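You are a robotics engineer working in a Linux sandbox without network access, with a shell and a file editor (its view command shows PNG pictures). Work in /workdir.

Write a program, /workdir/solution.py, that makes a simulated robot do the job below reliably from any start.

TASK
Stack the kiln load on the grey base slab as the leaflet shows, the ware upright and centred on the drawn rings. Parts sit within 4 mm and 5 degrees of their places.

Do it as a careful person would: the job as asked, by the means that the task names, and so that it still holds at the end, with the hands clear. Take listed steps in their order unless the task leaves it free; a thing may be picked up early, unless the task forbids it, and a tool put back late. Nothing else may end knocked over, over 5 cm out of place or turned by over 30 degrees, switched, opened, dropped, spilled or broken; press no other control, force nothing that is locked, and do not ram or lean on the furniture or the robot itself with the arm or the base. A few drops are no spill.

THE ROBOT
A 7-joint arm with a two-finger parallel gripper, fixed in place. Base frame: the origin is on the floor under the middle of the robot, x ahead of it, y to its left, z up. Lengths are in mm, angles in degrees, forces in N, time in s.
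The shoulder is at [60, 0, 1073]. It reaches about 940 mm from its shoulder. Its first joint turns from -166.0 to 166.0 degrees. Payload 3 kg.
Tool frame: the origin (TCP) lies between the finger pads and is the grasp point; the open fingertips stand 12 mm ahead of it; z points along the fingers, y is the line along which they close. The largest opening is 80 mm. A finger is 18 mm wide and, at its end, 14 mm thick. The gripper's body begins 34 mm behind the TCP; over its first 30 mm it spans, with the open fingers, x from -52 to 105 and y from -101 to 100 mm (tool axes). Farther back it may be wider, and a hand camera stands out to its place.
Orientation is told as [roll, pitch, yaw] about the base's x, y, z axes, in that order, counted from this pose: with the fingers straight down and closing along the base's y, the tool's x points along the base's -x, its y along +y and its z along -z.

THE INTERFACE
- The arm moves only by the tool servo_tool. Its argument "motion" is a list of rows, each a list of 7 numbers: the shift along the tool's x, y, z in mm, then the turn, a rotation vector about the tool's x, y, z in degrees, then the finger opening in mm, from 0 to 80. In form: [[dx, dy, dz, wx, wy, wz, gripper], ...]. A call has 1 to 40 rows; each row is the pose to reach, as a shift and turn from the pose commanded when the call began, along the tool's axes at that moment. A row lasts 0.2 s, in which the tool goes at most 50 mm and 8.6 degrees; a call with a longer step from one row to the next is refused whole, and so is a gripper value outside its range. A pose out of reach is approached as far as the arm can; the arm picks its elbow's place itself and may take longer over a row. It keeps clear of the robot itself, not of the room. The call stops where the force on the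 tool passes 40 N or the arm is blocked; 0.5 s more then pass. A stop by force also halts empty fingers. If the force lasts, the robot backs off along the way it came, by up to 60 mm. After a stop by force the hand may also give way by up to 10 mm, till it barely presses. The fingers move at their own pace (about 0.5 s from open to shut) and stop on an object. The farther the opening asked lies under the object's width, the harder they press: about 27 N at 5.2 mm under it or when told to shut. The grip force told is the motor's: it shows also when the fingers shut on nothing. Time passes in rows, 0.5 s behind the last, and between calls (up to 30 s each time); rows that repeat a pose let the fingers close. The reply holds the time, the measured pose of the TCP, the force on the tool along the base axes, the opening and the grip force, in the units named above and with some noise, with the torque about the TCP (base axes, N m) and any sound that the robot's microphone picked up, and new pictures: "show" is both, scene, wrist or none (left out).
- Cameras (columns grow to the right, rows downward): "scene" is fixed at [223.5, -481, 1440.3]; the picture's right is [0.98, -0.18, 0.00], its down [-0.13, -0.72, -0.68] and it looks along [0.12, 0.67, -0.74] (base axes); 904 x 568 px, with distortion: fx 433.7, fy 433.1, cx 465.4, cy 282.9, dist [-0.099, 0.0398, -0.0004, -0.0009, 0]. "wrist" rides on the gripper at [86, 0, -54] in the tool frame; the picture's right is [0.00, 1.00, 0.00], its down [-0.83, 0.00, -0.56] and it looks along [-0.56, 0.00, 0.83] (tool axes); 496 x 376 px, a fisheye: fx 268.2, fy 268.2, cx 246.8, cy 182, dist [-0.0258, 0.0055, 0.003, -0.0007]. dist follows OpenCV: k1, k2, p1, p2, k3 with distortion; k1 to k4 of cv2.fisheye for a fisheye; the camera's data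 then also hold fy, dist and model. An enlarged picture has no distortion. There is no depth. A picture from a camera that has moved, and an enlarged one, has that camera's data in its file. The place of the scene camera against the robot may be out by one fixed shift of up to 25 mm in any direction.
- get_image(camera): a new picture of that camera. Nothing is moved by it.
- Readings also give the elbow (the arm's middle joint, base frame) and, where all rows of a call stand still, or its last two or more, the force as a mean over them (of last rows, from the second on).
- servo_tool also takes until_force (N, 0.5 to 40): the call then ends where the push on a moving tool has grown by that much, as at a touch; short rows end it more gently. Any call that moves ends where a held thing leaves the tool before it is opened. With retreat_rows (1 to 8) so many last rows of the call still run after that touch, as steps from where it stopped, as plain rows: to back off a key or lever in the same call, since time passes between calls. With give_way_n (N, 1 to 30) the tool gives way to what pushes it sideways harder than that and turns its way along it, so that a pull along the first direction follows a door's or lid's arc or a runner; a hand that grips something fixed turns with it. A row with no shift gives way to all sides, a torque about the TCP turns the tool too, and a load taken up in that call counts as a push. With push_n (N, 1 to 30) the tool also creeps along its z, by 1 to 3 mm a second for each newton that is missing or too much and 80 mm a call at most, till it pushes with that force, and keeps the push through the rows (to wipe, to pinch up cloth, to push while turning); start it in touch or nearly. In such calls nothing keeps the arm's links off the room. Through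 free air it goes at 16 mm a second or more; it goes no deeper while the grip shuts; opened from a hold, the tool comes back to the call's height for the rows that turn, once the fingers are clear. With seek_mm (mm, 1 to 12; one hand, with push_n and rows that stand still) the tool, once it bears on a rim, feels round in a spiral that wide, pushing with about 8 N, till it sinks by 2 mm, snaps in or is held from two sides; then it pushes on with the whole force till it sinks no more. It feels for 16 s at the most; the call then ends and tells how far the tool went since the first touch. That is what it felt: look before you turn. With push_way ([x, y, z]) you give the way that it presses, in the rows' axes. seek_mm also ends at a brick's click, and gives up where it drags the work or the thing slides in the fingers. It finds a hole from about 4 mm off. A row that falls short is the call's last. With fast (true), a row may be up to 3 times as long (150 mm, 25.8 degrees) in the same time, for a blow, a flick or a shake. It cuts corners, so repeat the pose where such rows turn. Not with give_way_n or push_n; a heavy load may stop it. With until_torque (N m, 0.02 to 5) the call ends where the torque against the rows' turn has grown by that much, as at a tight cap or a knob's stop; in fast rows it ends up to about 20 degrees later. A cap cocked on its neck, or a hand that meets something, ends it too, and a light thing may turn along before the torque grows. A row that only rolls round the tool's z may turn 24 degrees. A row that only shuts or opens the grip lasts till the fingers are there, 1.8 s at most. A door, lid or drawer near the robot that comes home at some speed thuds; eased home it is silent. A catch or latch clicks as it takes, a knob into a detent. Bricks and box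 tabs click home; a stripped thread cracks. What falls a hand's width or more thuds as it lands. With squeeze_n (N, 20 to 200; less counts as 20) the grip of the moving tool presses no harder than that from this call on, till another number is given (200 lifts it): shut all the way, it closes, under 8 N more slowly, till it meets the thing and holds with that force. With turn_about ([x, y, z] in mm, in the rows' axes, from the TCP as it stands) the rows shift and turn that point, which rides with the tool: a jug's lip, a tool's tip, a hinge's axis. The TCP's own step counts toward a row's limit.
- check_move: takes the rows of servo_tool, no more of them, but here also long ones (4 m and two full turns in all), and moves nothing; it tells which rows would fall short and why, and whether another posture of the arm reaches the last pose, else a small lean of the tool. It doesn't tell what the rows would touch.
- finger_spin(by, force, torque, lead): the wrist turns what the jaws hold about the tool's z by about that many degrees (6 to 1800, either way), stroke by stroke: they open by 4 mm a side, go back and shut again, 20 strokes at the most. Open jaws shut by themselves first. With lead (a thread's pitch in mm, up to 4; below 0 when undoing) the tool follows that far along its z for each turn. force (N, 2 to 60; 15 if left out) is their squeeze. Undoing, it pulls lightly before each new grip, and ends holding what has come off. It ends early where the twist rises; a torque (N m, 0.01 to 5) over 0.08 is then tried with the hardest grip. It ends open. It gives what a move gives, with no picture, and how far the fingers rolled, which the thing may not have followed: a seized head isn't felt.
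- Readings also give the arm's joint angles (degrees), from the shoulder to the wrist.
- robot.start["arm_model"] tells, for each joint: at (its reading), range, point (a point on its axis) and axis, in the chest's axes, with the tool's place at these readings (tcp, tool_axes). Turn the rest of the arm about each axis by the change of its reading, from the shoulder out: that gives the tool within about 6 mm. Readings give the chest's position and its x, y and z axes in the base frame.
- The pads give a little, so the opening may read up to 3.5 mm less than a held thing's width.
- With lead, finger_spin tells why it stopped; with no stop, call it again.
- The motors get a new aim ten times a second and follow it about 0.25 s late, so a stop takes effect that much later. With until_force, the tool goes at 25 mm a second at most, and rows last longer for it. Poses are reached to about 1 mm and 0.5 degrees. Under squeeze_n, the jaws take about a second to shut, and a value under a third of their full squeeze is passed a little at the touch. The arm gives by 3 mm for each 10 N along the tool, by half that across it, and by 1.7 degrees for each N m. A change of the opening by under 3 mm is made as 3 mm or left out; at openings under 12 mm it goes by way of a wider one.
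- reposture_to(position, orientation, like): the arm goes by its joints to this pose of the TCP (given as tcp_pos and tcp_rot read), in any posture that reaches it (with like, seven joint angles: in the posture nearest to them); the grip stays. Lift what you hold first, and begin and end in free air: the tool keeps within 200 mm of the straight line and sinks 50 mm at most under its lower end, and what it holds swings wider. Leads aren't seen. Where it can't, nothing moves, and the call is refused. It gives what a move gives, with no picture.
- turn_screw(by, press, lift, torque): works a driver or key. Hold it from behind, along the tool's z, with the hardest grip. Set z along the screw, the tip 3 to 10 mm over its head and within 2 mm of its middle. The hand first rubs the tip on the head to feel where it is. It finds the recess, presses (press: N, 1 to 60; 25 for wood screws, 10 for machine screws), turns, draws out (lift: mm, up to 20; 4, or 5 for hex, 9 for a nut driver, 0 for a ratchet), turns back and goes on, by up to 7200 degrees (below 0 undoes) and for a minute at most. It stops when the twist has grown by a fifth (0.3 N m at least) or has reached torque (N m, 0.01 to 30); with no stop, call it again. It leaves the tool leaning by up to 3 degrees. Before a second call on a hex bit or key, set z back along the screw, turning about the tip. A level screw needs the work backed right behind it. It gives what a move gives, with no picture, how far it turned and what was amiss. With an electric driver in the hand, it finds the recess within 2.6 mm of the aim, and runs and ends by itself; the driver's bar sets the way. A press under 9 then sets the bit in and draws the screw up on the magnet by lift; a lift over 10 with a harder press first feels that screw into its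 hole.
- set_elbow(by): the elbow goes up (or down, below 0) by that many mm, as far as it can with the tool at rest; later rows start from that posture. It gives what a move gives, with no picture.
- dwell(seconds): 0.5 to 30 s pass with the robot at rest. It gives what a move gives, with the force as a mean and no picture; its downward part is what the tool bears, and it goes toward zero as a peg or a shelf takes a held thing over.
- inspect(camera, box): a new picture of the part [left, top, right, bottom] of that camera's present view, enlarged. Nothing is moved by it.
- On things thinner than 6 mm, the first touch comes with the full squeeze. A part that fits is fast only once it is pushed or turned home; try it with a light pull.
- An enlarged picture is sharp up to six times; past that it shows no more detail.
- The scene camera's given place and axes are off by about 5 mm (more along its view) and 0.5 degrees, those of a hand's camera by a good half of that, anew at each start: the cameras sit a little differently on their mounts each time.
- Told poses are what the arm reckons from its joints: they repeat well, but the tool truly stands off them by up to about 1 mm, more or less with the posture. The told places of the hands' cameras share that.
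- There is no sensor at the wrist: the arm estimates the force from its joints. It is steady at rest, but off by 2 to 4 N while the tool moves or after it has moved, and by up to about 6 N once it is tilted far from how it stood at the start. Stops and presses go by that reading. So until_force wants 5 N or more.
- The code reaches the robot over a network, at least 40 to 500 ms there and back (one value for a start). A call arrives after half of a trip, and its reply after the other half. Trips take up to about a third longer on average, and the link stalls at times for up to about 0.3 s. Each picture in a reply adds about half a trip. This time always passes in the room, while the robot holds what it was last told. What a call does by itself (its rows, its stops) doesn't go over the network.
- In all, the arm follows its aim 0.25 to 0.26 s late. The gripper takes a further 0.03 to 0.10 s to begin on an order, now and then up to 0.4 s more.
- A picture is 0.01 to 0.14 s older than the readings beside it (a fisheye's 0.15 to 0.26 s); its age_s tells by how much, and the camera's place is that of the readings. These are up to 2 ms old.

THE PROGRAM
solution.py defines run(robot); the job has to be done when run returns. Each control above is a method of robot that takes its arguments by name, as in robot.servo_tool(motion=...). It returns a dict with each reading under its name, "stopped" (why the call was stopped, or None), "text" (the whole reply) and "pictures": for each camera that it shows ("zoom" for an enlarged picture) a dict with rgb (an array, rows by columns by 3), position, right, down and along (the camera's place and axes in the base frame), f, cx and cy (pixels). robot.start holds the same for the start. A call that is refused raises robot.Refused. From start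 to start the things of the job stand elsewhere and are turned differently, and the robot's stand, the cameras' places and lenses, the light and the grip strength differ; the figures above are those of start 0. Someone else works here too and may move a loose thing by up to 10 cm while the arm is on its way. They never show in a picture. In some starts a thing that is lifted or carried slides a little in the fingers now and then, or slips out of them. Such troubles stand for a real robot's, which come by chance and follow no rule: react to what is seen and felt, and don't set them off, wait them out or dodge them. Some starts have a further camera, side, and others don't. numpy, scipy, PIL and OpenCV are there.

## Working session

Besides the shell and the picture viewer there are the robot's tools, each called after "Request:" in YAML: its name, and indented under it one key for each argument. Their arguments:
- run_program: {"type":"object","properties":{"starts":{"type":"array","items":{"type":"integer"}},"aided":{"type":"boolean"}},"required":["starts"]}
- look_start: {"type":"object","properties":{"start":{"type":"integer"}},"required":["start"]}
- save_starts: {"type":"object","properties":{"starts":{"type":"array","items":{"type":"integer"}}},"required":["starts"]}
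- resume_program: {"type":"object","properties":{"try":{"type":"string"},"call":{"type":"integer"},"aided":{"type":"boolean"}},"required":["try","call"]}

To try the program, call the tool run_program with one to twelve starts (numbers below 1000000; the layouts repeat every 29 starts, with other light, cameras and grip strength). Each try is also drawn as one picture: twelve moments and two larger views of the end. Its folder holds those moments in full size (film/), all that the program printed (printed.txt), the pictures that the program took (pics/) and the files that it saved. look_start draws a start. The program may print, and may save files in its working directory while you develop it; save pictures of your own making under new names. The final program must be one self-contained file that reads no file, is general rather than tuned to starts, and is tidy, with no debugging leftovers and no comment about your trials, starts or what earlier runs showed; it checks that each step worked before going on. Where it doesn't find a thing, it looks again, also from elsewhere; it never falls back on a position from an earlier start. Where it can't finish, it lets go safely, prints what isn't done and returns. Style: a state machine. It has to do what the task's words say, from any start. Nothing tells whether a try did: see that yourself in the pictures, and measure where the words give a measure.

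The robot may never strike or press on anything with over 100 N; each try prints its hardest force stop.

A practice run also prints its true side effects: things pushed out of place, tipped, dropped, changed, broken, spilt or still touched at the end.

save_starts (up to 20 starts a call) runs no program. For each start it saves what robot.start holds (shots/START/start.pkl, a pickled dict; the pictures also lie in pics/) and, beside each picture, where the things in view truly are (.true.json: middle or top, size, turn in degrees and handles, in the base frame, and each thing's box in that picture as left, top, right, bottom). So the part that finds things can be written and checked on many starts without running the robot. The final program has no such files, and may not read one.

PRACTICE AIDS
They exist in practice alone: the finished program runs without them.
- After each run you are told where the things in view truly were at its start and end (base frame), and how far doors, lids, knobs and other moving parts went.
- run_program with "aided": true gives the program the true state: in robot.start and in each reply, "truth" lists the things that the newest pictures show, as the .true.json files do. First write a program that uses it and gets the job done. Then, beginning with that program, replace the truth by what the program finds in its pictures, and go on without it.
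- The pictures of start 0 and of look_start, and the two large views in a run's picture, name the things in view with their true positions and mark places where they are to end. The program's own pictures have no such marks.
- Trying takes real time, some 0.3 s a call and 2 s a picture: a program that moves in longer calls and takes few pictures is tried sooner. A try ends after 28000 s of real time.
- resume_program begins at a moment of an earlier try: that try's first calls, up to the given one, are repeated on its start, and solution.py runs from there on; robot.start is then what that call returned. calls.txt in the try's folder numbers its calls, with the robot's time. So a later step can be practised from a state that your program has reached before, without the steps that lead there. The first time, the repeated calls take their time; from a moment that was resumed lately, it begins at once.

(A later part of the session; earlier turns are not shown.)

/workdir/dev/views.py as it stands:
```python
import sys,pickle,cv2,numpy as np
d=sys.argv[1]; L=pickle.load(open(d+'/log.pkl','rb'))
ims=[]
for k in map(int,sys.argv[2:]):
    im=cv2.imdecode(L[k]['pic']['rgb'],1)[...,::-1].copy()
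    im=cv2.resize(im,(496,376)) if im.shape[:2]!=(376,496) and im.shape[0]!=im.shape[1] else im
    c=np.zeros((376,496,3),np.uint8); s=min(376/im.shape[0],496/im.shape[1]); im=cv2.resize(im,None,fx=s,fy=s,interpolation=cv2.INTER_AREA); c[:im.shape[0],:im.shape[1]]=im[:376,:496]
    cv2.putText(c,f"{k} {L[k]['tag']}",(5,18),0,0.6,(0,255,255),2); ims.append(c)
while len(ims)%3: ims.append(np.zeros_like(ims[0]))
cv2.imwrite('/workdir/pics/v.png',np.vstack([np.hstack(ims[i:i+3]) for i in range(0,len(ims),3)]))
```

Request:
resume_program:
  try: "022_start65"
  call: 70

```text
start 65: the program ran to its end; ended at 158 s after 2 calls; force stops 1, the hardest at 61 N; side effects: ks short is still touched; picture: runs/023_start65/film.png
truly, at the start (base frame, mm): short kiln prop middle [83.0, 639.0, 777.0], turned 11.0 degrees; short kiln prop middle [84.0, 732.0, 777.0], turned 131.0 degrees; short kiln prop middle [-36.0, 702.0, 777.0], turned 92.0 degrees; slotted kiln shelf middle [145.0, 845.0, 763.0], turned -45.0 degrees; tall kiln prop middle [286.0, 380.0, 789.0], turned -95.0 degrees; tall kiln prop middle [461.0, 225.0, 789.0], turned 118.0 degrees; tall kiln prop middle [557.0, 233.0, 789.0], turned 23.0 degrees; slotted kiln shelf middle [590.0, 400.0, 763.0], turned -45.0 degrees; unfired pinch pot middle [216.0, 690.0, 759.0], turned 38.0 degrees; unfired pinch pot middle [30.0, 776.0, 760.0], turned 83.0 degrees; unfired pinch pot middle [313.0, 775.0, 759.0], turned -65.0 degrees; drip saucer middle [181.0, 474.0, 748.0], turned 27.0 degrees; unfired beaker middle [349.0, 415.0, 771.0], turned -124.0 degrees; drip saucer middle [525.0, 542.0, 748.0], turned -78.0 degrees; unfired beaker middle [436.0, 497.0, 771.0], turned -43.0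 degrees; cone pack middle [348.0, 313.0, 767.0], turned 59.0 degrees
truly, at the end (base frame, mm): short kiln prop middle [84.0, 639.0, 777.0], turned 11.0 degrees; short kiln prop middle [387.0, 641.0, 799.0], turned 106.0 degrees; short kiln prop middle [254.0, 615.0, 799.0], turned 67.0 degrees; slotted kiln shelf middle [145.0, 845.0, 763.0], turned -45.0 degrees; tall kiln prop middle [286.0, 380.0, 789.0], turned -95.0 degrees; tall kiln prop middle [461.0, 225.0, 789.0], turned 118.0 degrees; tall kiln prop middle [557.0, 233.0, 789.0], turned 23.0 degrees; slotted kiln shelf middle [590.0, 400.0, 763.0], turned -45.0 degrees; unfired pinch pot middle [216.0, 690.0, 759.0], turned 38.0 degrees; unfired pinch pot middle [30.0, 776.0, 760.0], turned 83.0 degrees; unfired pinch pot middle [313.0, 775.0, 759.0], turned -65.0 degrees; drip saucer middle [181.0, 474.0, 748.0], turned 27.0 degrees; unfired beaker middle [349.0, 415.0, 771.0], turned -124.0 degrees; drip saucer middle [525.0, 542.0, 748.0], turned -78.0 degrees; unfired beaker middle [436.0, 497.0, 771.0], turned -43.0 degrees; cone pack middle [348.0, 313.0, 767.0], turned 59.0 degrees
t: 156.0
tcp_pos: [84.3, 638.7, 785.5]
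tcp_rot: [0.0, -0.2, 49.9]
wrist_force: [-0.8, 1.0, 1.4]
moment: [-0.24, -0.14, 0.09]
finger_gap: 38.0
finger_force: 0.1
joint angles: [79.4, 40.3, 8.6, 105.6, -10.0, 34.7, 44.3]
elbow: [97.0, 264.0, 1260.9]
joints allow a turn about the tool's z of: [110.0, -280.0]
chest position: [0.0, -0.0, 1073.1]
chest axes: [[1.0, 0.0, 0.0], [0.0, 1.0, 0.0], [0.0, 0.0, 1.0]]
t: 157.1
tcp_pos: [83.7, 639.6, 786.0]
tcp_rot: [0.0, 0.3, 50.4]
wrist_force: [-0.6, 0.8, 1.4]
mean force: [-0.78, 0.51, 3.06]
moment: [-0.03, -0.27, 0.09]
finger_gap: 24.6
finger_force: 21.4
joint angles: [79.1, 40.5, 9.0, 105.1, -9.8, 35.4, 43.7]
elbow: [97.8, 265.0, 1260.9]
joints allow a turn about the tool's z of: [110.0, -280.0]
chest position: [0.0, -0.1, 1073.1]
chest axes: [[1.0, 0.0, 0.0], [0.0, 1.0, 0.0001], [0.0, -0.0001, 1.0]]
stops so far: 1, the hardest at 61 N
stopped in row 1: the force on the tool passed its limit at 61 N (the readings are from after the stop); the commanded pose is now the measured one
```

```bash
cd /workdir && cat > solution.py <<'EOF'
import numpy as np,re
def run(robot):
    rng=np.random.default_rng(0)
    def go(rows,**k): return robot.servo_tool(motion=rows,**k)
    res={}
    def plain(): return [go([[0,0,0,0,0,0,0]]*2,squeeze_n=20)]
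    def ramp(): return [go([[0,0,0,0,0,0,g] for g in (32,29,26,23,20,20)],squeeze_n=20),go([[0,0,0,0,0,0,0]]*2)]
    def rising(): return [go([[0,0,-0.4*k,0,0,0,0] for k in range(1,7)],squeeze_n=20),go([[0,0,2.4,0,0,0,38]]*3)]
    sign=1
    for n in range(45):
        for f in (plain,ramp):
            dy=sign*rng.uniform(0.3,2.5); sign=-sign if f is ramp else sign
            go([[0,dy,0,0,0,0,38]]*2)
            rs=f()
            m=max([float(x) for r in rs for x in re.findall(r'limit at (\d+)',r['stopped'] or '')]+[0])
            res.setdefault(f.__name__,[]).append(m)
            if m: print(f.__name__,n,round(dy,1),m,rs[-1]['tcp_pos'],rs[-1]['finger_gap'])
            r=go([[0,0,0,0,0,0,28]]*2); r=go([[0,0,0,0,0,0,38]]*2)
            if rs[-1]['finger_gap']<20: print('lost'); return
    print(r['tcp_pos'],{k:(len(v),sum(x>0 for x in v)) for k,v in res.items()})
EOF
```

```text
(no output)
```

Request:
resume_program:
  try: "022_start65"
  call: 70

```text
start 65: the program ran to its end; ended at 829 s after 405 calls; force stops 2, the hardest at 55 N; side effects: none; picture: runs/024_start65/film.png
truly, at the start (base frame, mm): short kiln prop middle [83.0, 639.0, 777.0], turned 11.0 degrees; short kiln prop middle [84.0, 732.0, 777.0], turned 131.0 degrees; short kiln prop middle [-36.0, 702.0, 777.0], turned 92.0 degrees; slotted kiln shelf middle [145.0, 845.0, 763.0], turned -45.0 degrees; tall kiln prop middle [286.0, 380.0, 789.0], turned -95.0 degrees; tall kiln prop middle [461.0, 225.0, 789.0], turned 118.0 degrees; tall kiln prop middle [557.0, 233.0, 789.0], turned 23.0 degrees; slotted kiln shelf middle [590.0, 400.0, 763.0], turned -45.0 degrees; unfired pinch pot middle [216.0, 690.0, 759.0], turned 38.0 degrees; unfired pinch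 pot middle [30.0, 776.0, 760.0], turned 83.0 degrees; unfired pinch pot middle [313.0, 775.0, 759.0], turned -65.0 degrees; drip saucer middle [181.0, 474.0, 748.0], turned 27.0 degrees; unfired beaker middle [349.0, 415.0, 771.0], turned -124.0 degrees; drip saucer middle [525.0, 542.0, 748.0], turned -78.0 degrees; unfired beaker middle [436.0, 497.0, 771.0], turned -43.0 degrees; cone pack middle [348.0, 313.0, 767.0], turned 59.0 degrees
truly, at the end (base frame, mm): short kiln prop middle [78.0, 641.0, 777.0], turned 6.0 degrees; short kiln prop middle [387.0, 641.0, 799.0], turned 106.0 degrees; short kiln prop middle [254.0, 615.0, 799.0], turned 67.0 degrees; slotted kiln shelf middle [145.0, 845.0, 763.0], turned -45.0 degrees; tall kiln prop middle [286.0, 380.0, 789.0], turned -95.0 degrees; tall kiln prop middle [461.0, 225.0, 789.0], turned 118.0 degrees; tall kiln prop middle [557.0, 233.0, 789.0], turned 23.0 degrees; slotted kiln shelf middle [590.0, 400.0, 763.0], turned -45.0 degrees; unfired pinch pot middle [216.0, 690.0, 759.0], turned 38.0 degrees; unfired pinch pot middle [30.0, 776.0, 760.0], turned 83.0 degrees; unfired pinch pot middle [313.0, 775.0, 759.0], turned -65.0 degrees; drip saucer middle [181.0, 474.0, 748.0], turned 27.0 degrees; unfired beaker middle [349.0, 415.0, 771.0], turned -124.0 degrees; drip saucer middle [525.0, 542.0, 748.0], turned -78.0 degrees; unfired beaker middle [436.0, 497.0, 771.0], turned -43.0 degrees; cone pack middle [348.0, 313.0, 767.0], turned 59.0 degrees
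plain 15 -1.8 55.0 [81.6, 640.8, 786.2] 24.4
plain 26 2.2 40.0 [79.7, 641.7, 786.0] 32.9
[79.8, 642.5, 786.4] {'plain': (45, 2), 'ramp': (45, 0)}
```

```bash
cd /workdir && cat > solution.py <<'EOF'
import numpy as np,re
def run(robot):
    rng=np.random.default_rng(1)
    def go(rows,**k): return robot.servo_tool(motion=rows,**k)
    res={}; ms={}
    def plain(): return [go([[0,0,0,0,0,0,0]]*2,squeeze_n=20)]
    def ramp(): return [go([[0,0,0,0,0,0,g] for g in (35,32,29,26,23,20,20)],squeeze_n=20),go([[0,0,0,0,0,0,0]]*2)]
    def steps(): return [go([[0,0,0,0,0,0,g] for g in (29,29,26,26,26,23,23,20)],squeeze_n=20),go([[0,0,0,0,0,0,0]]*2)]
    sign=1
    for n in range(60):
        for f in (plain,ramp,steps):
            dy=sign*rng.uniform(1.2,3); sign=-sign
            r0=go([[0,dy,0,0,0,0,38]]*2)
            rs=f()
            m=max([float(x) for r in rs for x in re.findall(r'limit at (\d+)',r['stopped'] or '')]+[0])
            res.setdefault(f.__name__,[]).append(m); ms.setdefault(f.__name__,[]).append((rs[-1]['tcp_pos'][2]-r0['tcp_pos'][2],rs[-1]['t']-r0['t']))
            if m: print(f.__name__,n,round(dy,1),m,rs[-1]['tcp_pos'],rs[-1]['finger_gap'])
            r=go([[0,0,0,0,0,0,28]]*2); r=go([[0,0,0,0,0,0,38]]*2)
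            if rs[-1]['finger_gap']<20: print('lost'); return
    print(r['tcp_pos'],{k:(len(v),sum(x>0 for x in v)) for k,v in res.items()},{k:np.mean(v,0).round(2) for k,v in ms.items()})
EOF
```

```text
(no output)
```

Request:
resume_program:
  try: "022_start65"
  call: 70

```text
start 65: the program ran to its end; ended at 1648 s after 840 calls; force stops 0; side effects: none; picture: runs/025_start65/film.png
truly, at the start (base frame, mm): short kiln prop middle [83.0, 639.0, 777.0], turned 11.0 degrees; short kiln prop middle [84.0, 732.0, 777.0], turned 131.0 degrees; short kiln prop middle [-36.0, 702.0, 777.0], turned 92.0 degrees; slotted kiln shelf middle [145.0, 845.0, 763.0], turned -45.0 degrees; tall kiln prop middle [286.0, 380.0, 789.0], turned -95.0 degrees; tall kiln prop middle [461.0, 225.0, 789.0], turned 118.0 degrees; tall kiln prop middle [557.0, 233.0, 789.0], turned 23.0 degrees; slotted kiln shelf middle [590.0, 400.0, 763.0], turned -45.0 degrees; unfired pinch pot middle [216.0, 690.0, 759.0], turned 38.0 degrees; unfired pinch pot middle [30.0, 776.0, 760.0], turned 83.0 degrees; unfired pinch pot middle [313.0, 775.0, 759.0], turned -65.0 degrees; drip saucer middle [181.0, 474.0, 748.0], turned 27.0 degrees; unfired beaker middle [349.0, 415.0, 771.0], turned -124.0 degrees; drip saucer middle [525.0, 542.0, 748.0], turned -78.0 degrees; unfired beaker middle [436.0, 497.0, 771.0], turned -43.0 degrees; cone pack middle [348.0, 313.0, 767.0], turned 59.0 degrees
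truly, at the end (base frame, mm): short kiln prop middle [84.0, 639.0, 777.0], turned 5.0 degrees; short kiln prop middle [387.0, 641.0, 799.0], turned 106.0 degrees; short kiln prop middle [254.0, 615.0, 799.0], turned 67.0 degrees; slotted kiln shelf middle [145.0, 845.0, 763.0], turned -45.0 degrees; tall kiln prop middle [286.0, 380.0, 789.0], turned -95.0 degrees; tall kiln prop middle [461.0, 225.0, 789.0], turned 118.0 degrees; tall kiln prop middle [557.0, 233.0, 789.0], turned 23.0 degrees; slotted kiln shelf middle [590.0, 400.0, 763.0], turned -45.0 degrees; unfired pinch pot middle [216.0, 690.0, 759.0], turned 38.0 degrees; unfired pinch pot middle [30.0, 776.0, 760.0], turned 83.0 degrees; unfired pinch pot middle [313.0, 775.0, 759.0], turned -65.0 degrees; drip saucer middle [181.0, 474.0, 748.0], turned 27.0 degrees; unfired beaker middle [349.0, 415.0, 771.0], turned -124.0 degrees; drip saucer middle [525.0, 542.0, 748.0], turned -78.0 degrees; unfired beaker middle [436.0, 497.0, 771.0], turned -43.0 degrees; cone pack middle [348.0, 313.0, 767.0], turned 59.0 degrees
[84.1, 638.8, 785.2] {'plain': (60, 0), 'ramp': (60, 0), 'steps': (60, 0)} {'plain': array([0.02, 1.45]), 'ramp': array([0.01, 6.17]), 'steps': array([-0.02,  5.39])}
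```

```bash
cd /workdir && cp /tmp/sol_dev.py solution.py && sed -n '160,215p' runs/022_start6/trace.txt | cut -c1-200 | sed 's/ q \[[^]]*\]//'
```

```text
   t213.3 [-440.9 -163.2  -12.9] t14.2 h179 gap 24.4 gf 25.2 F [0.9, -0.6, 0.8]  []
   t214.9 [-440.8 -163.5   11.8] t14.2 h179 gap 24.4 gf 25.7 F [-0.3, -0.8, -0.1]  []
CARRY right short prop [320s cpu 78]
   t218.9 [ -32.2 -137.3   33.7] t14.3 h178 gap 24.4 gf 25.6 F [0.8, -0.6, 0.5]  []
   t220.5 [ -33.  -140.8   17.5] t14.3 h178 gap 24.4 gf 26.2 F [1.6, -0.2, -0.2]  []
   view 28
   inhand later 1.77 shift [-0.  -0.  -0.3] swing [0.  0.7 0.1] spin 0.1
SET_DOWN right short prop [328s cpu 78]
   t222.2 [ -32.6 -140.8   11.8] t14.3 h178 gap 24.4 gf 25.8 F [0.1, -0.8, 0.5]  []
   t224.7 [ -32.4 -143.2    0.4] t14.7 h178 gap 24.4 gf 25.6 F [1.5, 0.4, 1.0]  []
   t225.9 [ -32.4 -143.2    0.4] t14.7 h178 gap 27.3 gf 0.0 F [1.4, 0.2, 1.0]  []
   t227.0 [ -32.4 -143.2    0.4] t14.7 h178 gap 34.2 gf 0.0 F [1.4, 0.1, 1.0]  []
   t229.5 [ -32.4 -131.2   69.9] t14.7 h178 gap 34.2 gf 0.0 F [1.6, -0.1, 0.6]  []
CHECK right short prop [336s cpu 78]
   view 29
   seen saucet=1.80(1.3/1) shortb=1.66(0.7/0) shortb=1.90(0.5/0) saucet=1.52(1.4/0)
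   placed right short prop [ 0.2 -0.   0.5] 134.6/90.0
CHOOSE right short prop [337s cpu 78]
   plan short prop [ -25.5 -145.    -9.7] t90.0 h-90 -> [ 75. -56.   0.] t0.0 h-90 cost 14.9 w12 lean 45
APPROACH right short prop [433s cpu 142]
   t266.4 [ -89.3 -145.4   64.1] t45.3 h-180 gap 25.2 gf 0.0 F [0.8, -0.5, 2.3]  []
   view 30
   seen saucet=1.82(2.1/1) shortb=1.80(1.7/0) shortb=1.89(1.6/0) cone c=1.73(2.0/1)
GRIP right short prop [436s cpu 142]
   t268.3 [ -88.9 -144.2   32.3] t44.8 h-180 gap 25.2 gf 0.1 F [1.2, -0.1, 1.1]  []
   t270.7 [ -87.7 -144.8   -5.5] t45.0 h180 gap 25.2 gf 0.1 F [0.6, 0.5, 2.2]  []
   view 31
   seen saucet=1.84(1.9/1) shortb=1.94(0.1/0)
   t272.6 [ -87.6 -144.6   -5.4] t45.0 h180 gap 23.8 gf 18.3 F [0.7, 0.3, 1.8]  []
   t273.7 [ -87.6 -144.6   -5.4] t45.0 h180 gap 23.5 gf 25.7 F [0.7, 0.3, 1.8]  []
   !! Trouble('the short prop is not in the fingers')
RECOVER right short prop [446s cpu 142]
   t274.9 [ -87.6 -144.6   -5.4] t45.0 h180 gap 23.5 gf 25.5 F [0.7, 0.3, 1.8]  []
   t277.4 [ -88.  -144.4   64.7] t45.0 h180 gap 23.5 gf 26.0 F [1.0, 1.2, 1.3]  []
SEARCH right short prop [451s cpu 142]
   t282.8 [-118.5 -175.6  196.8] t10.2 h45 gap 80.0 gf 0.0 F [0.2, 0.1, 0.0]  []
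   view 32
   t286.5 [ -56.3 -174.6  196.8] t9.9 h135 gap 80.0 gf 0.1 F [0.2, -0.6, 1.1]  []
   view 33
   seen potb=1.97(0.7/0) bowly=1.78(0.8/0) poty=1.84(0.6/0) saucet=1.85(1.0/2) shortb=1.75(0.8/0) cone c=1.70(0.7/0) saucet=1.56(0.8/0)
   found False []
   found True ['shortb=1.66']
   missing [] cornered [('right saucer', '[-193.6   65.6  -22. ] t0.0 h90'), ('right short prop', '[ -25.3 -145.3   -9.5] t90.0 h-51')]
      shelf grey [-314.5   29.7    6.1] t0.0 h0
      shelf grey [314.5  30.    5.3] t0.0 h-0
      pot blue [-286.9  -91.6  -22. ] t0.0 h90
      pot green [-284.9 -175.1  -22. ] t0.0 h90
      beaker green [ 144.7 -171.8  -22. ] t0.0 h90
      bowl yellow [-200.7  -93.3  -22. ] t0.0 h90
      pot yellow [-213.8 -179.5  -22. ] t0.0 h-0
      saucer terracotta [ -24.  -212.3  -22.9] t29.4 h-90
      tall prop buff [ 366.  -154.8  -22. ] t0.0 h90
      tall prop buff [ 277.1 -108.7  -22. ] t0.0 h90
      beaker blue [150.  101.2 -22. ] t0.0 h90
      short prop buff [ 0.5 54.9  0. ] t0.0 h80
      short prop buff [-75.3 -55.4   0. ] t0.0 h80
```

```bash
cd /workdir && python3 dev/sum.py runs/022_start6 | cut -c1-200; sed -n '455,530p' runs/022_start6/trace.txt | cut -c1-200 | sed 's/ q \[[^]]*\]//'
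```

```text
== runs/022_start6 ['END 2115s cpu 1056']
26    found False ['cone c=1.51[137.9 -14.2 -20.9] t1.1 h104', 'saucet=1.48[-193.8   66.   -22. ] t0.7 h90', "shortb=1.42[-443.2 -159.5  -28.2] t17.5 h-90']"]
27    found True  ['cone c=1.57[137.9 -14.1 -21.1] t0.5 h104', "saucet=1.48[-193.8   66.   -22. ] t0.7 h90']"]
34    found True  ["   found True ['saucet=1.31[-192.9   64.6    2.6] t82.2 h-15']"]
40    found False ["   found False ['saucet=1.61[-193.5   65.5  -21. ] t0.3 h90']"]
41    found True  ["   found True ['saucet=1.61[-193.5   65.5  -21. ] t0.3 h90']"]
42    missing [] cornered [('front cone pack', '[137.6 -13.7 -22. ] t0.0 h104'), ('right saucer', '[-193.6   65.6  -22. ] t0.0 h90')]
61    plan cone pack [137.6 -13.7 -22. ] t0.0 h104 -> [  60. -165.  -22.] t0.0 h0 cost 7.2 w41.5 lean 0
87    placed back short prop [-0.5 -1.3  0. ] 231.2/1.3
119    cannot reach would fall short: row 5, 6, 7 (row 5: joint 7 at its end (1 is at the shoulder); short by 14.0 mm and 104.0 degrees; another posture of the arm reaches the last pose)
149    plan short prop [-433.4 -162.9  -21.5] t90.0 h-94 -> [ -25.  -145.    -9.5] t90.0 h-90 cost 26.8 w25 lean 100
176    placed right short prop [ 0.2 -0.   0.5] 134.6/90.0
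178    plan short prop [ -25.5 -145.    -9.7] t90.0 h-90 -> [ 75. -56.   0.] t0.0 h-90 cost 14.9 w12 lean 45
190 GRIP right short prop    !! Trouble('the short prop is not in the fingers')
202    missing [] cornered [('right saucer', '[-193.6   65.6  -22. ] t0.0 h90'), ('right short prop', '[ -25.3 -145.3   -9.5] t90.0 h-51')]
221    plan short prop [ -25.3 -145.3   -9.5] t90.0 h-51 -> [ 75. -56.   0.] t0.0 h-110 cost 14.2 w12 lean 45
233 GRIP right short prop    !! Trouble('the short prop is not in the fingers')
245    missing [] cornered [('right saucer', '[-193.6   65.6  -22. ] t0.0 h90'), ('right short prop', '[ -24.5 -145.6   -9.5] t90.0 h81')]
264    plan short prop [ -24.5 -145.6   -9.5] t90.0 h81 -> [ 75. -56.   0.] t0.0 h-110 cost 14.5 w12 lean 45
276 GRIP right short prop    !! Trouble('the short prop is not in the fingers')
286    found False ["   found False ['shortb=1.29[119.   31.2  -2. ] t45.3 h-180']"]
288    missing [] cornered [('right saucer', '[-193.6   65.6  -22. ] t0.0 h90'), ('right short prop', '[ -24.6 -145.7   -9.5] t90.0 h75')]
307    plan short prop [ -24.6 -145.7   -9.5] t90.0 h75 -> [ 75. -56.   0.] t0.0 h-110 cost 14.7 w12 lean 45
320 GRIP right short prop    !! Trouble('the short prop is not in the fingers')
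332    missing [] cornered [('right saucer', '[-193.6   65.6  -22. ] t0.0 h90'), ('right short prop', '[ -24.6 -145.1   -9.5] t90.0 h73')]
351    plan short prop [ -24.6 -145.1   -9.5] t90.0 h73 -> [ 75. -56.   0.] t0.0 h-110 cost 15.0 w12 lean 45
356 APPROACH right short prop    LOST [('short prop', 'buff', '[ -24.6 -145.1   -9.5] t90.0 h73')]
357 APPROACH right short prop    !! Trouble('a short prop is not where it was')
367    missing [] cornered [('right saucer', '[-193.6   65.6  -22. ] t0.0 h90'), ('right short prop', '[ -86.6 -126.2   -9.5] t90.0 h-96')]
386    plan short prop [ -86.6 -126.2   -9.5] t90.0 h-96 -> [ -35.3 -120.3   -9.5] t90.0 h-39 cost 21.9 w25 lean 68
415    placed right short prop [-0.   0.4 -0.2] 127.7/90.0
417    plan short prop [ -34.8 -120.5   -9.5] t90.0 h-39 -> [ 75. -56.  -0.] t0.0 h30 cost 14.5 w25 lean 53
475    placed blue pot [2.2 4.2 0. ] 4.7/0.0
512    placed blue pot [ 4.8 -0.1  0.1] 4.8/7.9
522    plan pot [-62.2  48.4  -3.6] t10.3 h71 -> [-63.  42.   0.] t0.0 h70 cost 0.6 w48 lean 8
618    plan shelf [-314.5   29.7    6.1] t0.0 h0 -> [-0.  0. 61.] t0.0 h-0 cost 11.2 w54 lean 22
647    plan saucer [-193.6   65.6  -22. ] t0.0 h90 -> [-320. -165.  -22.] t0.0 h140 cost 12.3 w48 lean 30
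674    placed back tall prop [ 1. -0.  0.] 397.9/0.0
796    plan saucer [ -23.9 -212.3  -22.4] t29.4 h-90 -> [63. 42. 61.] t0.0 h-150 cost 2.7 w48 lean 15
placed 23 max 397.9 mean 39.7 cannot 2 low ['355:shortb=0.10(1.1/1)', '427:shortb=1.31(0.5/0)', '550:c=0.82(0.3/2)', '644:c=1.12(0.4/0)', '805:c=1.13(0.5/0)', '852:saucet=1.38(0.5/0)']
   view 58
   seen potb=1.85(0.4/0) bowly=1.75(0.6/0)
   t784.1 [-286.9  -92.    -1.2] t0.4 h-120 gap 47.0 gf 18.2 F [0.7, -0.5, 1.8]  []
   t785.6 [-286.9  -92.    23.9] t0.4 h-120 gap 47.0 gf 18.0 F [2.2, -0.7, 1.2]  []
CARRY blue pot [1647s cpu 1011]
   t788.6 [-62.4  41.2  54.1] t0.1 h-140 gap 47.0 gf 18.2 F [1.5, 0.0, 0.5]  []
   t790.1 [-64.1  41.9  39.5] t0.1 h-140 gap 47.0 gf 17.8 F [1.7, 0.5, 1.5]  []
   view 59
   inhand later 1.83 shift [-0.3 -0.1 -0.3] swing [-0.  -1.1 -0. ] spin -0.0
SET_DOWN blue pot [1654s cpu 1011]
   t792.0 [-63.2  40.9  33.7] t0.8 h-140 gap 47.0 gf 18.3 F [2.2, -0.1, 1.5]  []
   t793.1 [-63.5  41.7  34.6] t0.5 h-140 gap 47.0 gf 17.7 F [1.2, -0.2, 0.7]  []
   t794.3 [-63.4  41.9  33.3] t0.1 h-140 gap 47.0 gf 18.5 F [1.1, -0.6, 0.6]  []
   t796.8 [-63.3  41.4  22.2] t0.1 h-140 gap 47.0 gf 17.8 F [1.0, -0.1, 2.3]  []
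   t797.9 [-63.3  41.4  22.2] t0.6 h-140 gap 49.9 gf 0.5 F [0.6, -0.1, 1.8]  []
   t799.3 [-63.3  41.4  22.1] t0.6 h-140 gap 56.8 gf 0.2 F [0.5, -0.1, 1.8]  []
   t801.8 [-63.4  41.   92.3] t0.6 h-140 gap 56.8 gf 0.0 F [1.8, 0.6, 0.7]  []
CHECK blue pot [1666s cpu 1011]
   view 60
   seen potb=1.82(4.7/0) bowly=1.68(2.8/0) saucet=1.73(0.5/1) shortb=1.80(0.7/0) cone c=1.51(0.6/0)
   placed blue pot [2.2 4.2 0. ] 4.7/0.0
CHOOSE blue pot [1667s cpu 1012]
REVIEW blue pot [1667s cpu 1012]
   t808.2 [ -5.9   0.7 196.5] t18.8 h58 gap 80.0 gf 0.1 F [1.2, 0.2, -0.6]  []
   t809.7 [ -2.4  -2.8 197.3] t20.0 h45 gap 80.0 gf 0.0 F [1.2, 0.7, 1.1]  []
   view 61
   t813.5 [  2.3  -2.6 197. ] t20.0 h135 gap 80.0 gf 0.0 F [0.3, 0.4, 0.7]  []
   view 62
   seen potb=1.92(0.4/0) shortb=1.77(0.5/0) shortb=1.80(1.0/0) shortb=1.82(1.8/0)
CHOOSE blue pot [1673s cpu 1012]
   plan pot [-66.2  45.2   0. ] t0.0 h70 -> [-63.  42.   0.] t0.0 h70 cost 0.0 w48 lean 0
APPROACH blue pot [1676s cpu 1014]
   t820.7 [-67.2  45.2  91.1] t0.1 h-130 gap 60.9 gf 0.1 F [0.8, 1.2, 0.8]  []
   view 63
   seen potb=1.93(0.5/0) bowly=1.65(2.9/0) shortb=1.81(0.5/0) cone c=1.51(0.4/2) saucet=1.83(0.9/0)
GRIP blue pot [1679s cpu 1015]
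   t822.6 [-65.4  45.7  59.5] t0.1 h-130 gap 60.9 gf 0.0 F [1.8, 0.1, 2.3]  []
   t825.1 [-65.8  45.5  20.7] t0.1 h-130 gap 60.9 gf 0.0 F [-0.1, -0.6, 1.3]  []
   view 64
   seen potb=1.81(0.3/0) shortb=1.83(0.4/0)
   t827.2 [-65.8  45.5  20.8] t0.1 h-130 gap 47.3 gf 17.2 F [0.0, -0.4, 1.4]  []
   t828.7 [-66.   45.6  45.9] t0.1 h-130 gap 47.3 gf 17.1 F [0.7, -1.0, 0.9]  []
CARRY blue pot [1687s cpu 1015]
   t830.1 [-63.5  41.8  54.3] t0.1 h-130 gap 47.3 gf 17.2 F [1.0, 0.1, 0.8]  []
   t831.6 [-63.   42.2  39.7] t0.1 h-130 gap 47.3 gf 17.1 F [1.2, 0.2, -0.3]  []
   view 65
   inhand later 1.80 shift [-0.3 -0.1 -0.2] swing [-0.  -1.2  0. ] spin -0.0
SET_DOWN blue pot [1691s cpu 1016]
   t833.5 [-63.2  41.1  34.1] t0.1 h-130 gap 47.3 gf 17.2 F [0.8, -0.6, -0.5]  []
   t834.7 [-63.2  42.2  34.2] t0.1 h-130 gap 47.3 gf 17.5 F [0.8, 0.1, -0.2]  []
   t837.2 [-62.9  41.5  21.8] t0.1 h-130 gap 47.3 gf 17.0 F [0.5, 0.8, -0.5]  []
   t838.3 [-62.9  41.5  21.7] t0.1 h-130 gap 50.2 gf 0.0 F [0.5, 0.9, -0.2]  []
   t839.5 [-62.9  41.5  21.7] t0.1 h-130 gap 57.4 gf 0.1 F [0.4, 0.8, -0.2]  []
   t842.0 [-63.4  41.3  92.3] t0.1 h-130 gap 57.4 gf 0.0 F [1.4, -0.8, 1.1]  []
CHECK blue pot [1702s cpu 1016]
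   view 66
   seen potb=1.70(4.8/8) bowly=1.64(3.2/0) shortb=1.80(0.7/0) cone c=1.51(0.5/1) saucet=1.85(1.0/0)
   placed blue pot [ 4.8 -0.1  0.1] 4.8/7.9
CHOOSE blue pot [1703s cpu 1016]
REVIEW blue pot [1703s cpu 1016]
   t848.3 [ -9.    2.  197.6] t17.8 h65 gap 80.0 gf 0.1 F [1.9, -0.7, 2.0]  []
   t849.8 [ -3.1  -2.8 196.6] t20.1 h45 gap 80.0 gf 0.1 F [1.5, -0.9, 1.3]  []
   view 67
   t853.5 [  2.4  -1.9 196.9] t20.3 h135 gap 80.0 gf 0.1 F [1.8, -1.0, 1.8]  []
   view 68
   seen potb=1.76(4.2/5) shortb=1.77(0.2/0) shortb=1.80(0.2/0) saucet=1.74(1.0/0) shortb=1.81(0.3/0)
CHOOSE blue pot [1709s cpu 1017]
   plan pot [-62.2  48.4  -3.6] t10.3 h71 -> [-63.  42.   0.] t0.0 h70 cost 0.6 w48 lean 8
APPROACH blue pot [1713s cpu 1019]
   t860.8 [-66.2  48.4  87.1] t2.6 h-140 gap 60.9 gf 0.0 F [1.4, -2.4, 0.1]  []
   view 69
   seen potb=1.73(2.5/1) bowly=1.63(2.8/0) shortb=1.82(0.4/0) cone c=1.54(0.4/0)
GRIP blue pot [1715s cpu 1019]
   t862.6 [-64.1  47.5  57.3] t2.6 h-144 gap 60.9 gf 0.1 F [0.4, 1.9, 2.0]  []
   t865.1 [-64.   46.5  18.9] t2.6 h-144 gap 60.9 gf 0.1 F [0.0, 0.5, 0.7]  []
   view 70
```

```bash
cd /workdir && python3 dev/views.py runs/022_start6 59 60 61 62 65 66 67 68 70; sed -n '530,552p' runs/022_start6/trace.txt | cut -c1-200 | sed 's/ q \[[^]]*\]//'
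```

```text
   view 70
   seen potb=1.71(6.5/10) shortb=1.81(0.3/0)
   t867.0 [-66.7  45.4  21.5] t8.0 h-143 gap 60.9 gf 0.1 F [1.7, 0.2, 0.0]  []
   t868.1 [-66.4  45.   21.3] t8.0 h-143 gap 60.9 gf 0.2 F [0.8, 0.0, 1.1]  []
   t869.7 [-66.1  44.7  20.7] t8.0 h-143 gap 47.0 gf 17.6 F [0.7, -0.1, 1.0]  []
   t871.2 [-66.4  44.6  45.8] t8.0 h-143 gap 47.0 gf 17.5 F [1.3, -0.5, -0.4]  []
CARRY blue pot [1723s cpu 1020]
   t872.6 [-62.5  42.6  54.8] t8.2 h-140 gap 47.0 gf 17.4 F [0.7, -0.2, -0.2]  []
   t874.1 [-63.1  42.1  39.8] t7.7 h-140 gap 47.0 gf 17.6 F [0.6, 0.1, 0.5]  []
   view 71
   inhand later 1.78 shift [-0.2 -0.   0.4] swing [-0.  0.  0.] spin -0.0
SET_DOWN blue pot [1726s cpu 1020]
   t875.9 [-62.2  42.5  34.1] t7.9 h-140 gap 47.0 gf 17.6 F [0.2, -0.2, -0.2]  []
   t877.0 [-62.3  41.7  33.6] t8.1 h-140 gap 47.0 gf 17.5 F [-0.1, 0.0, 0.6]  []
   t879.5 [-62.6  42.3  21.7] t7.9 h-140 gap 47.0 gf 17.6 F [1.4, -0.1, 1.0]  []
   t880.7 [-62.6  42.3  21.8] t7.9 h-140 gap 49.9 gf 0.1 F [1.4, 0.0, 1.4]  []
   t881.8 [-62.6  42.3  21.7] t7.9 h-140 gap 57.1 gf 0.0 F [1.3, 0.0, 1.4]  []
   t884.1 [-63.1  41.9  91.8] t7.9 h-140 gap 57.1 gf 0.1 F [1.0, -1.0, 0.2]  []
CHECK blue pot [1733s cpu 1020]
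   view 72
   seen potb=1.91(0.9/0) bowly=1.61(3.4/0) saucet=1.76(0.7/1) shortb=1.83(0.3/0) cone c=0.82(0.3/2) saucet=1.80(1.4/0)
   placed blue pot [0.6 0.7 0. ] 0.9/0.0
CHOOSE blue pot [1733s cpu 1020]
```

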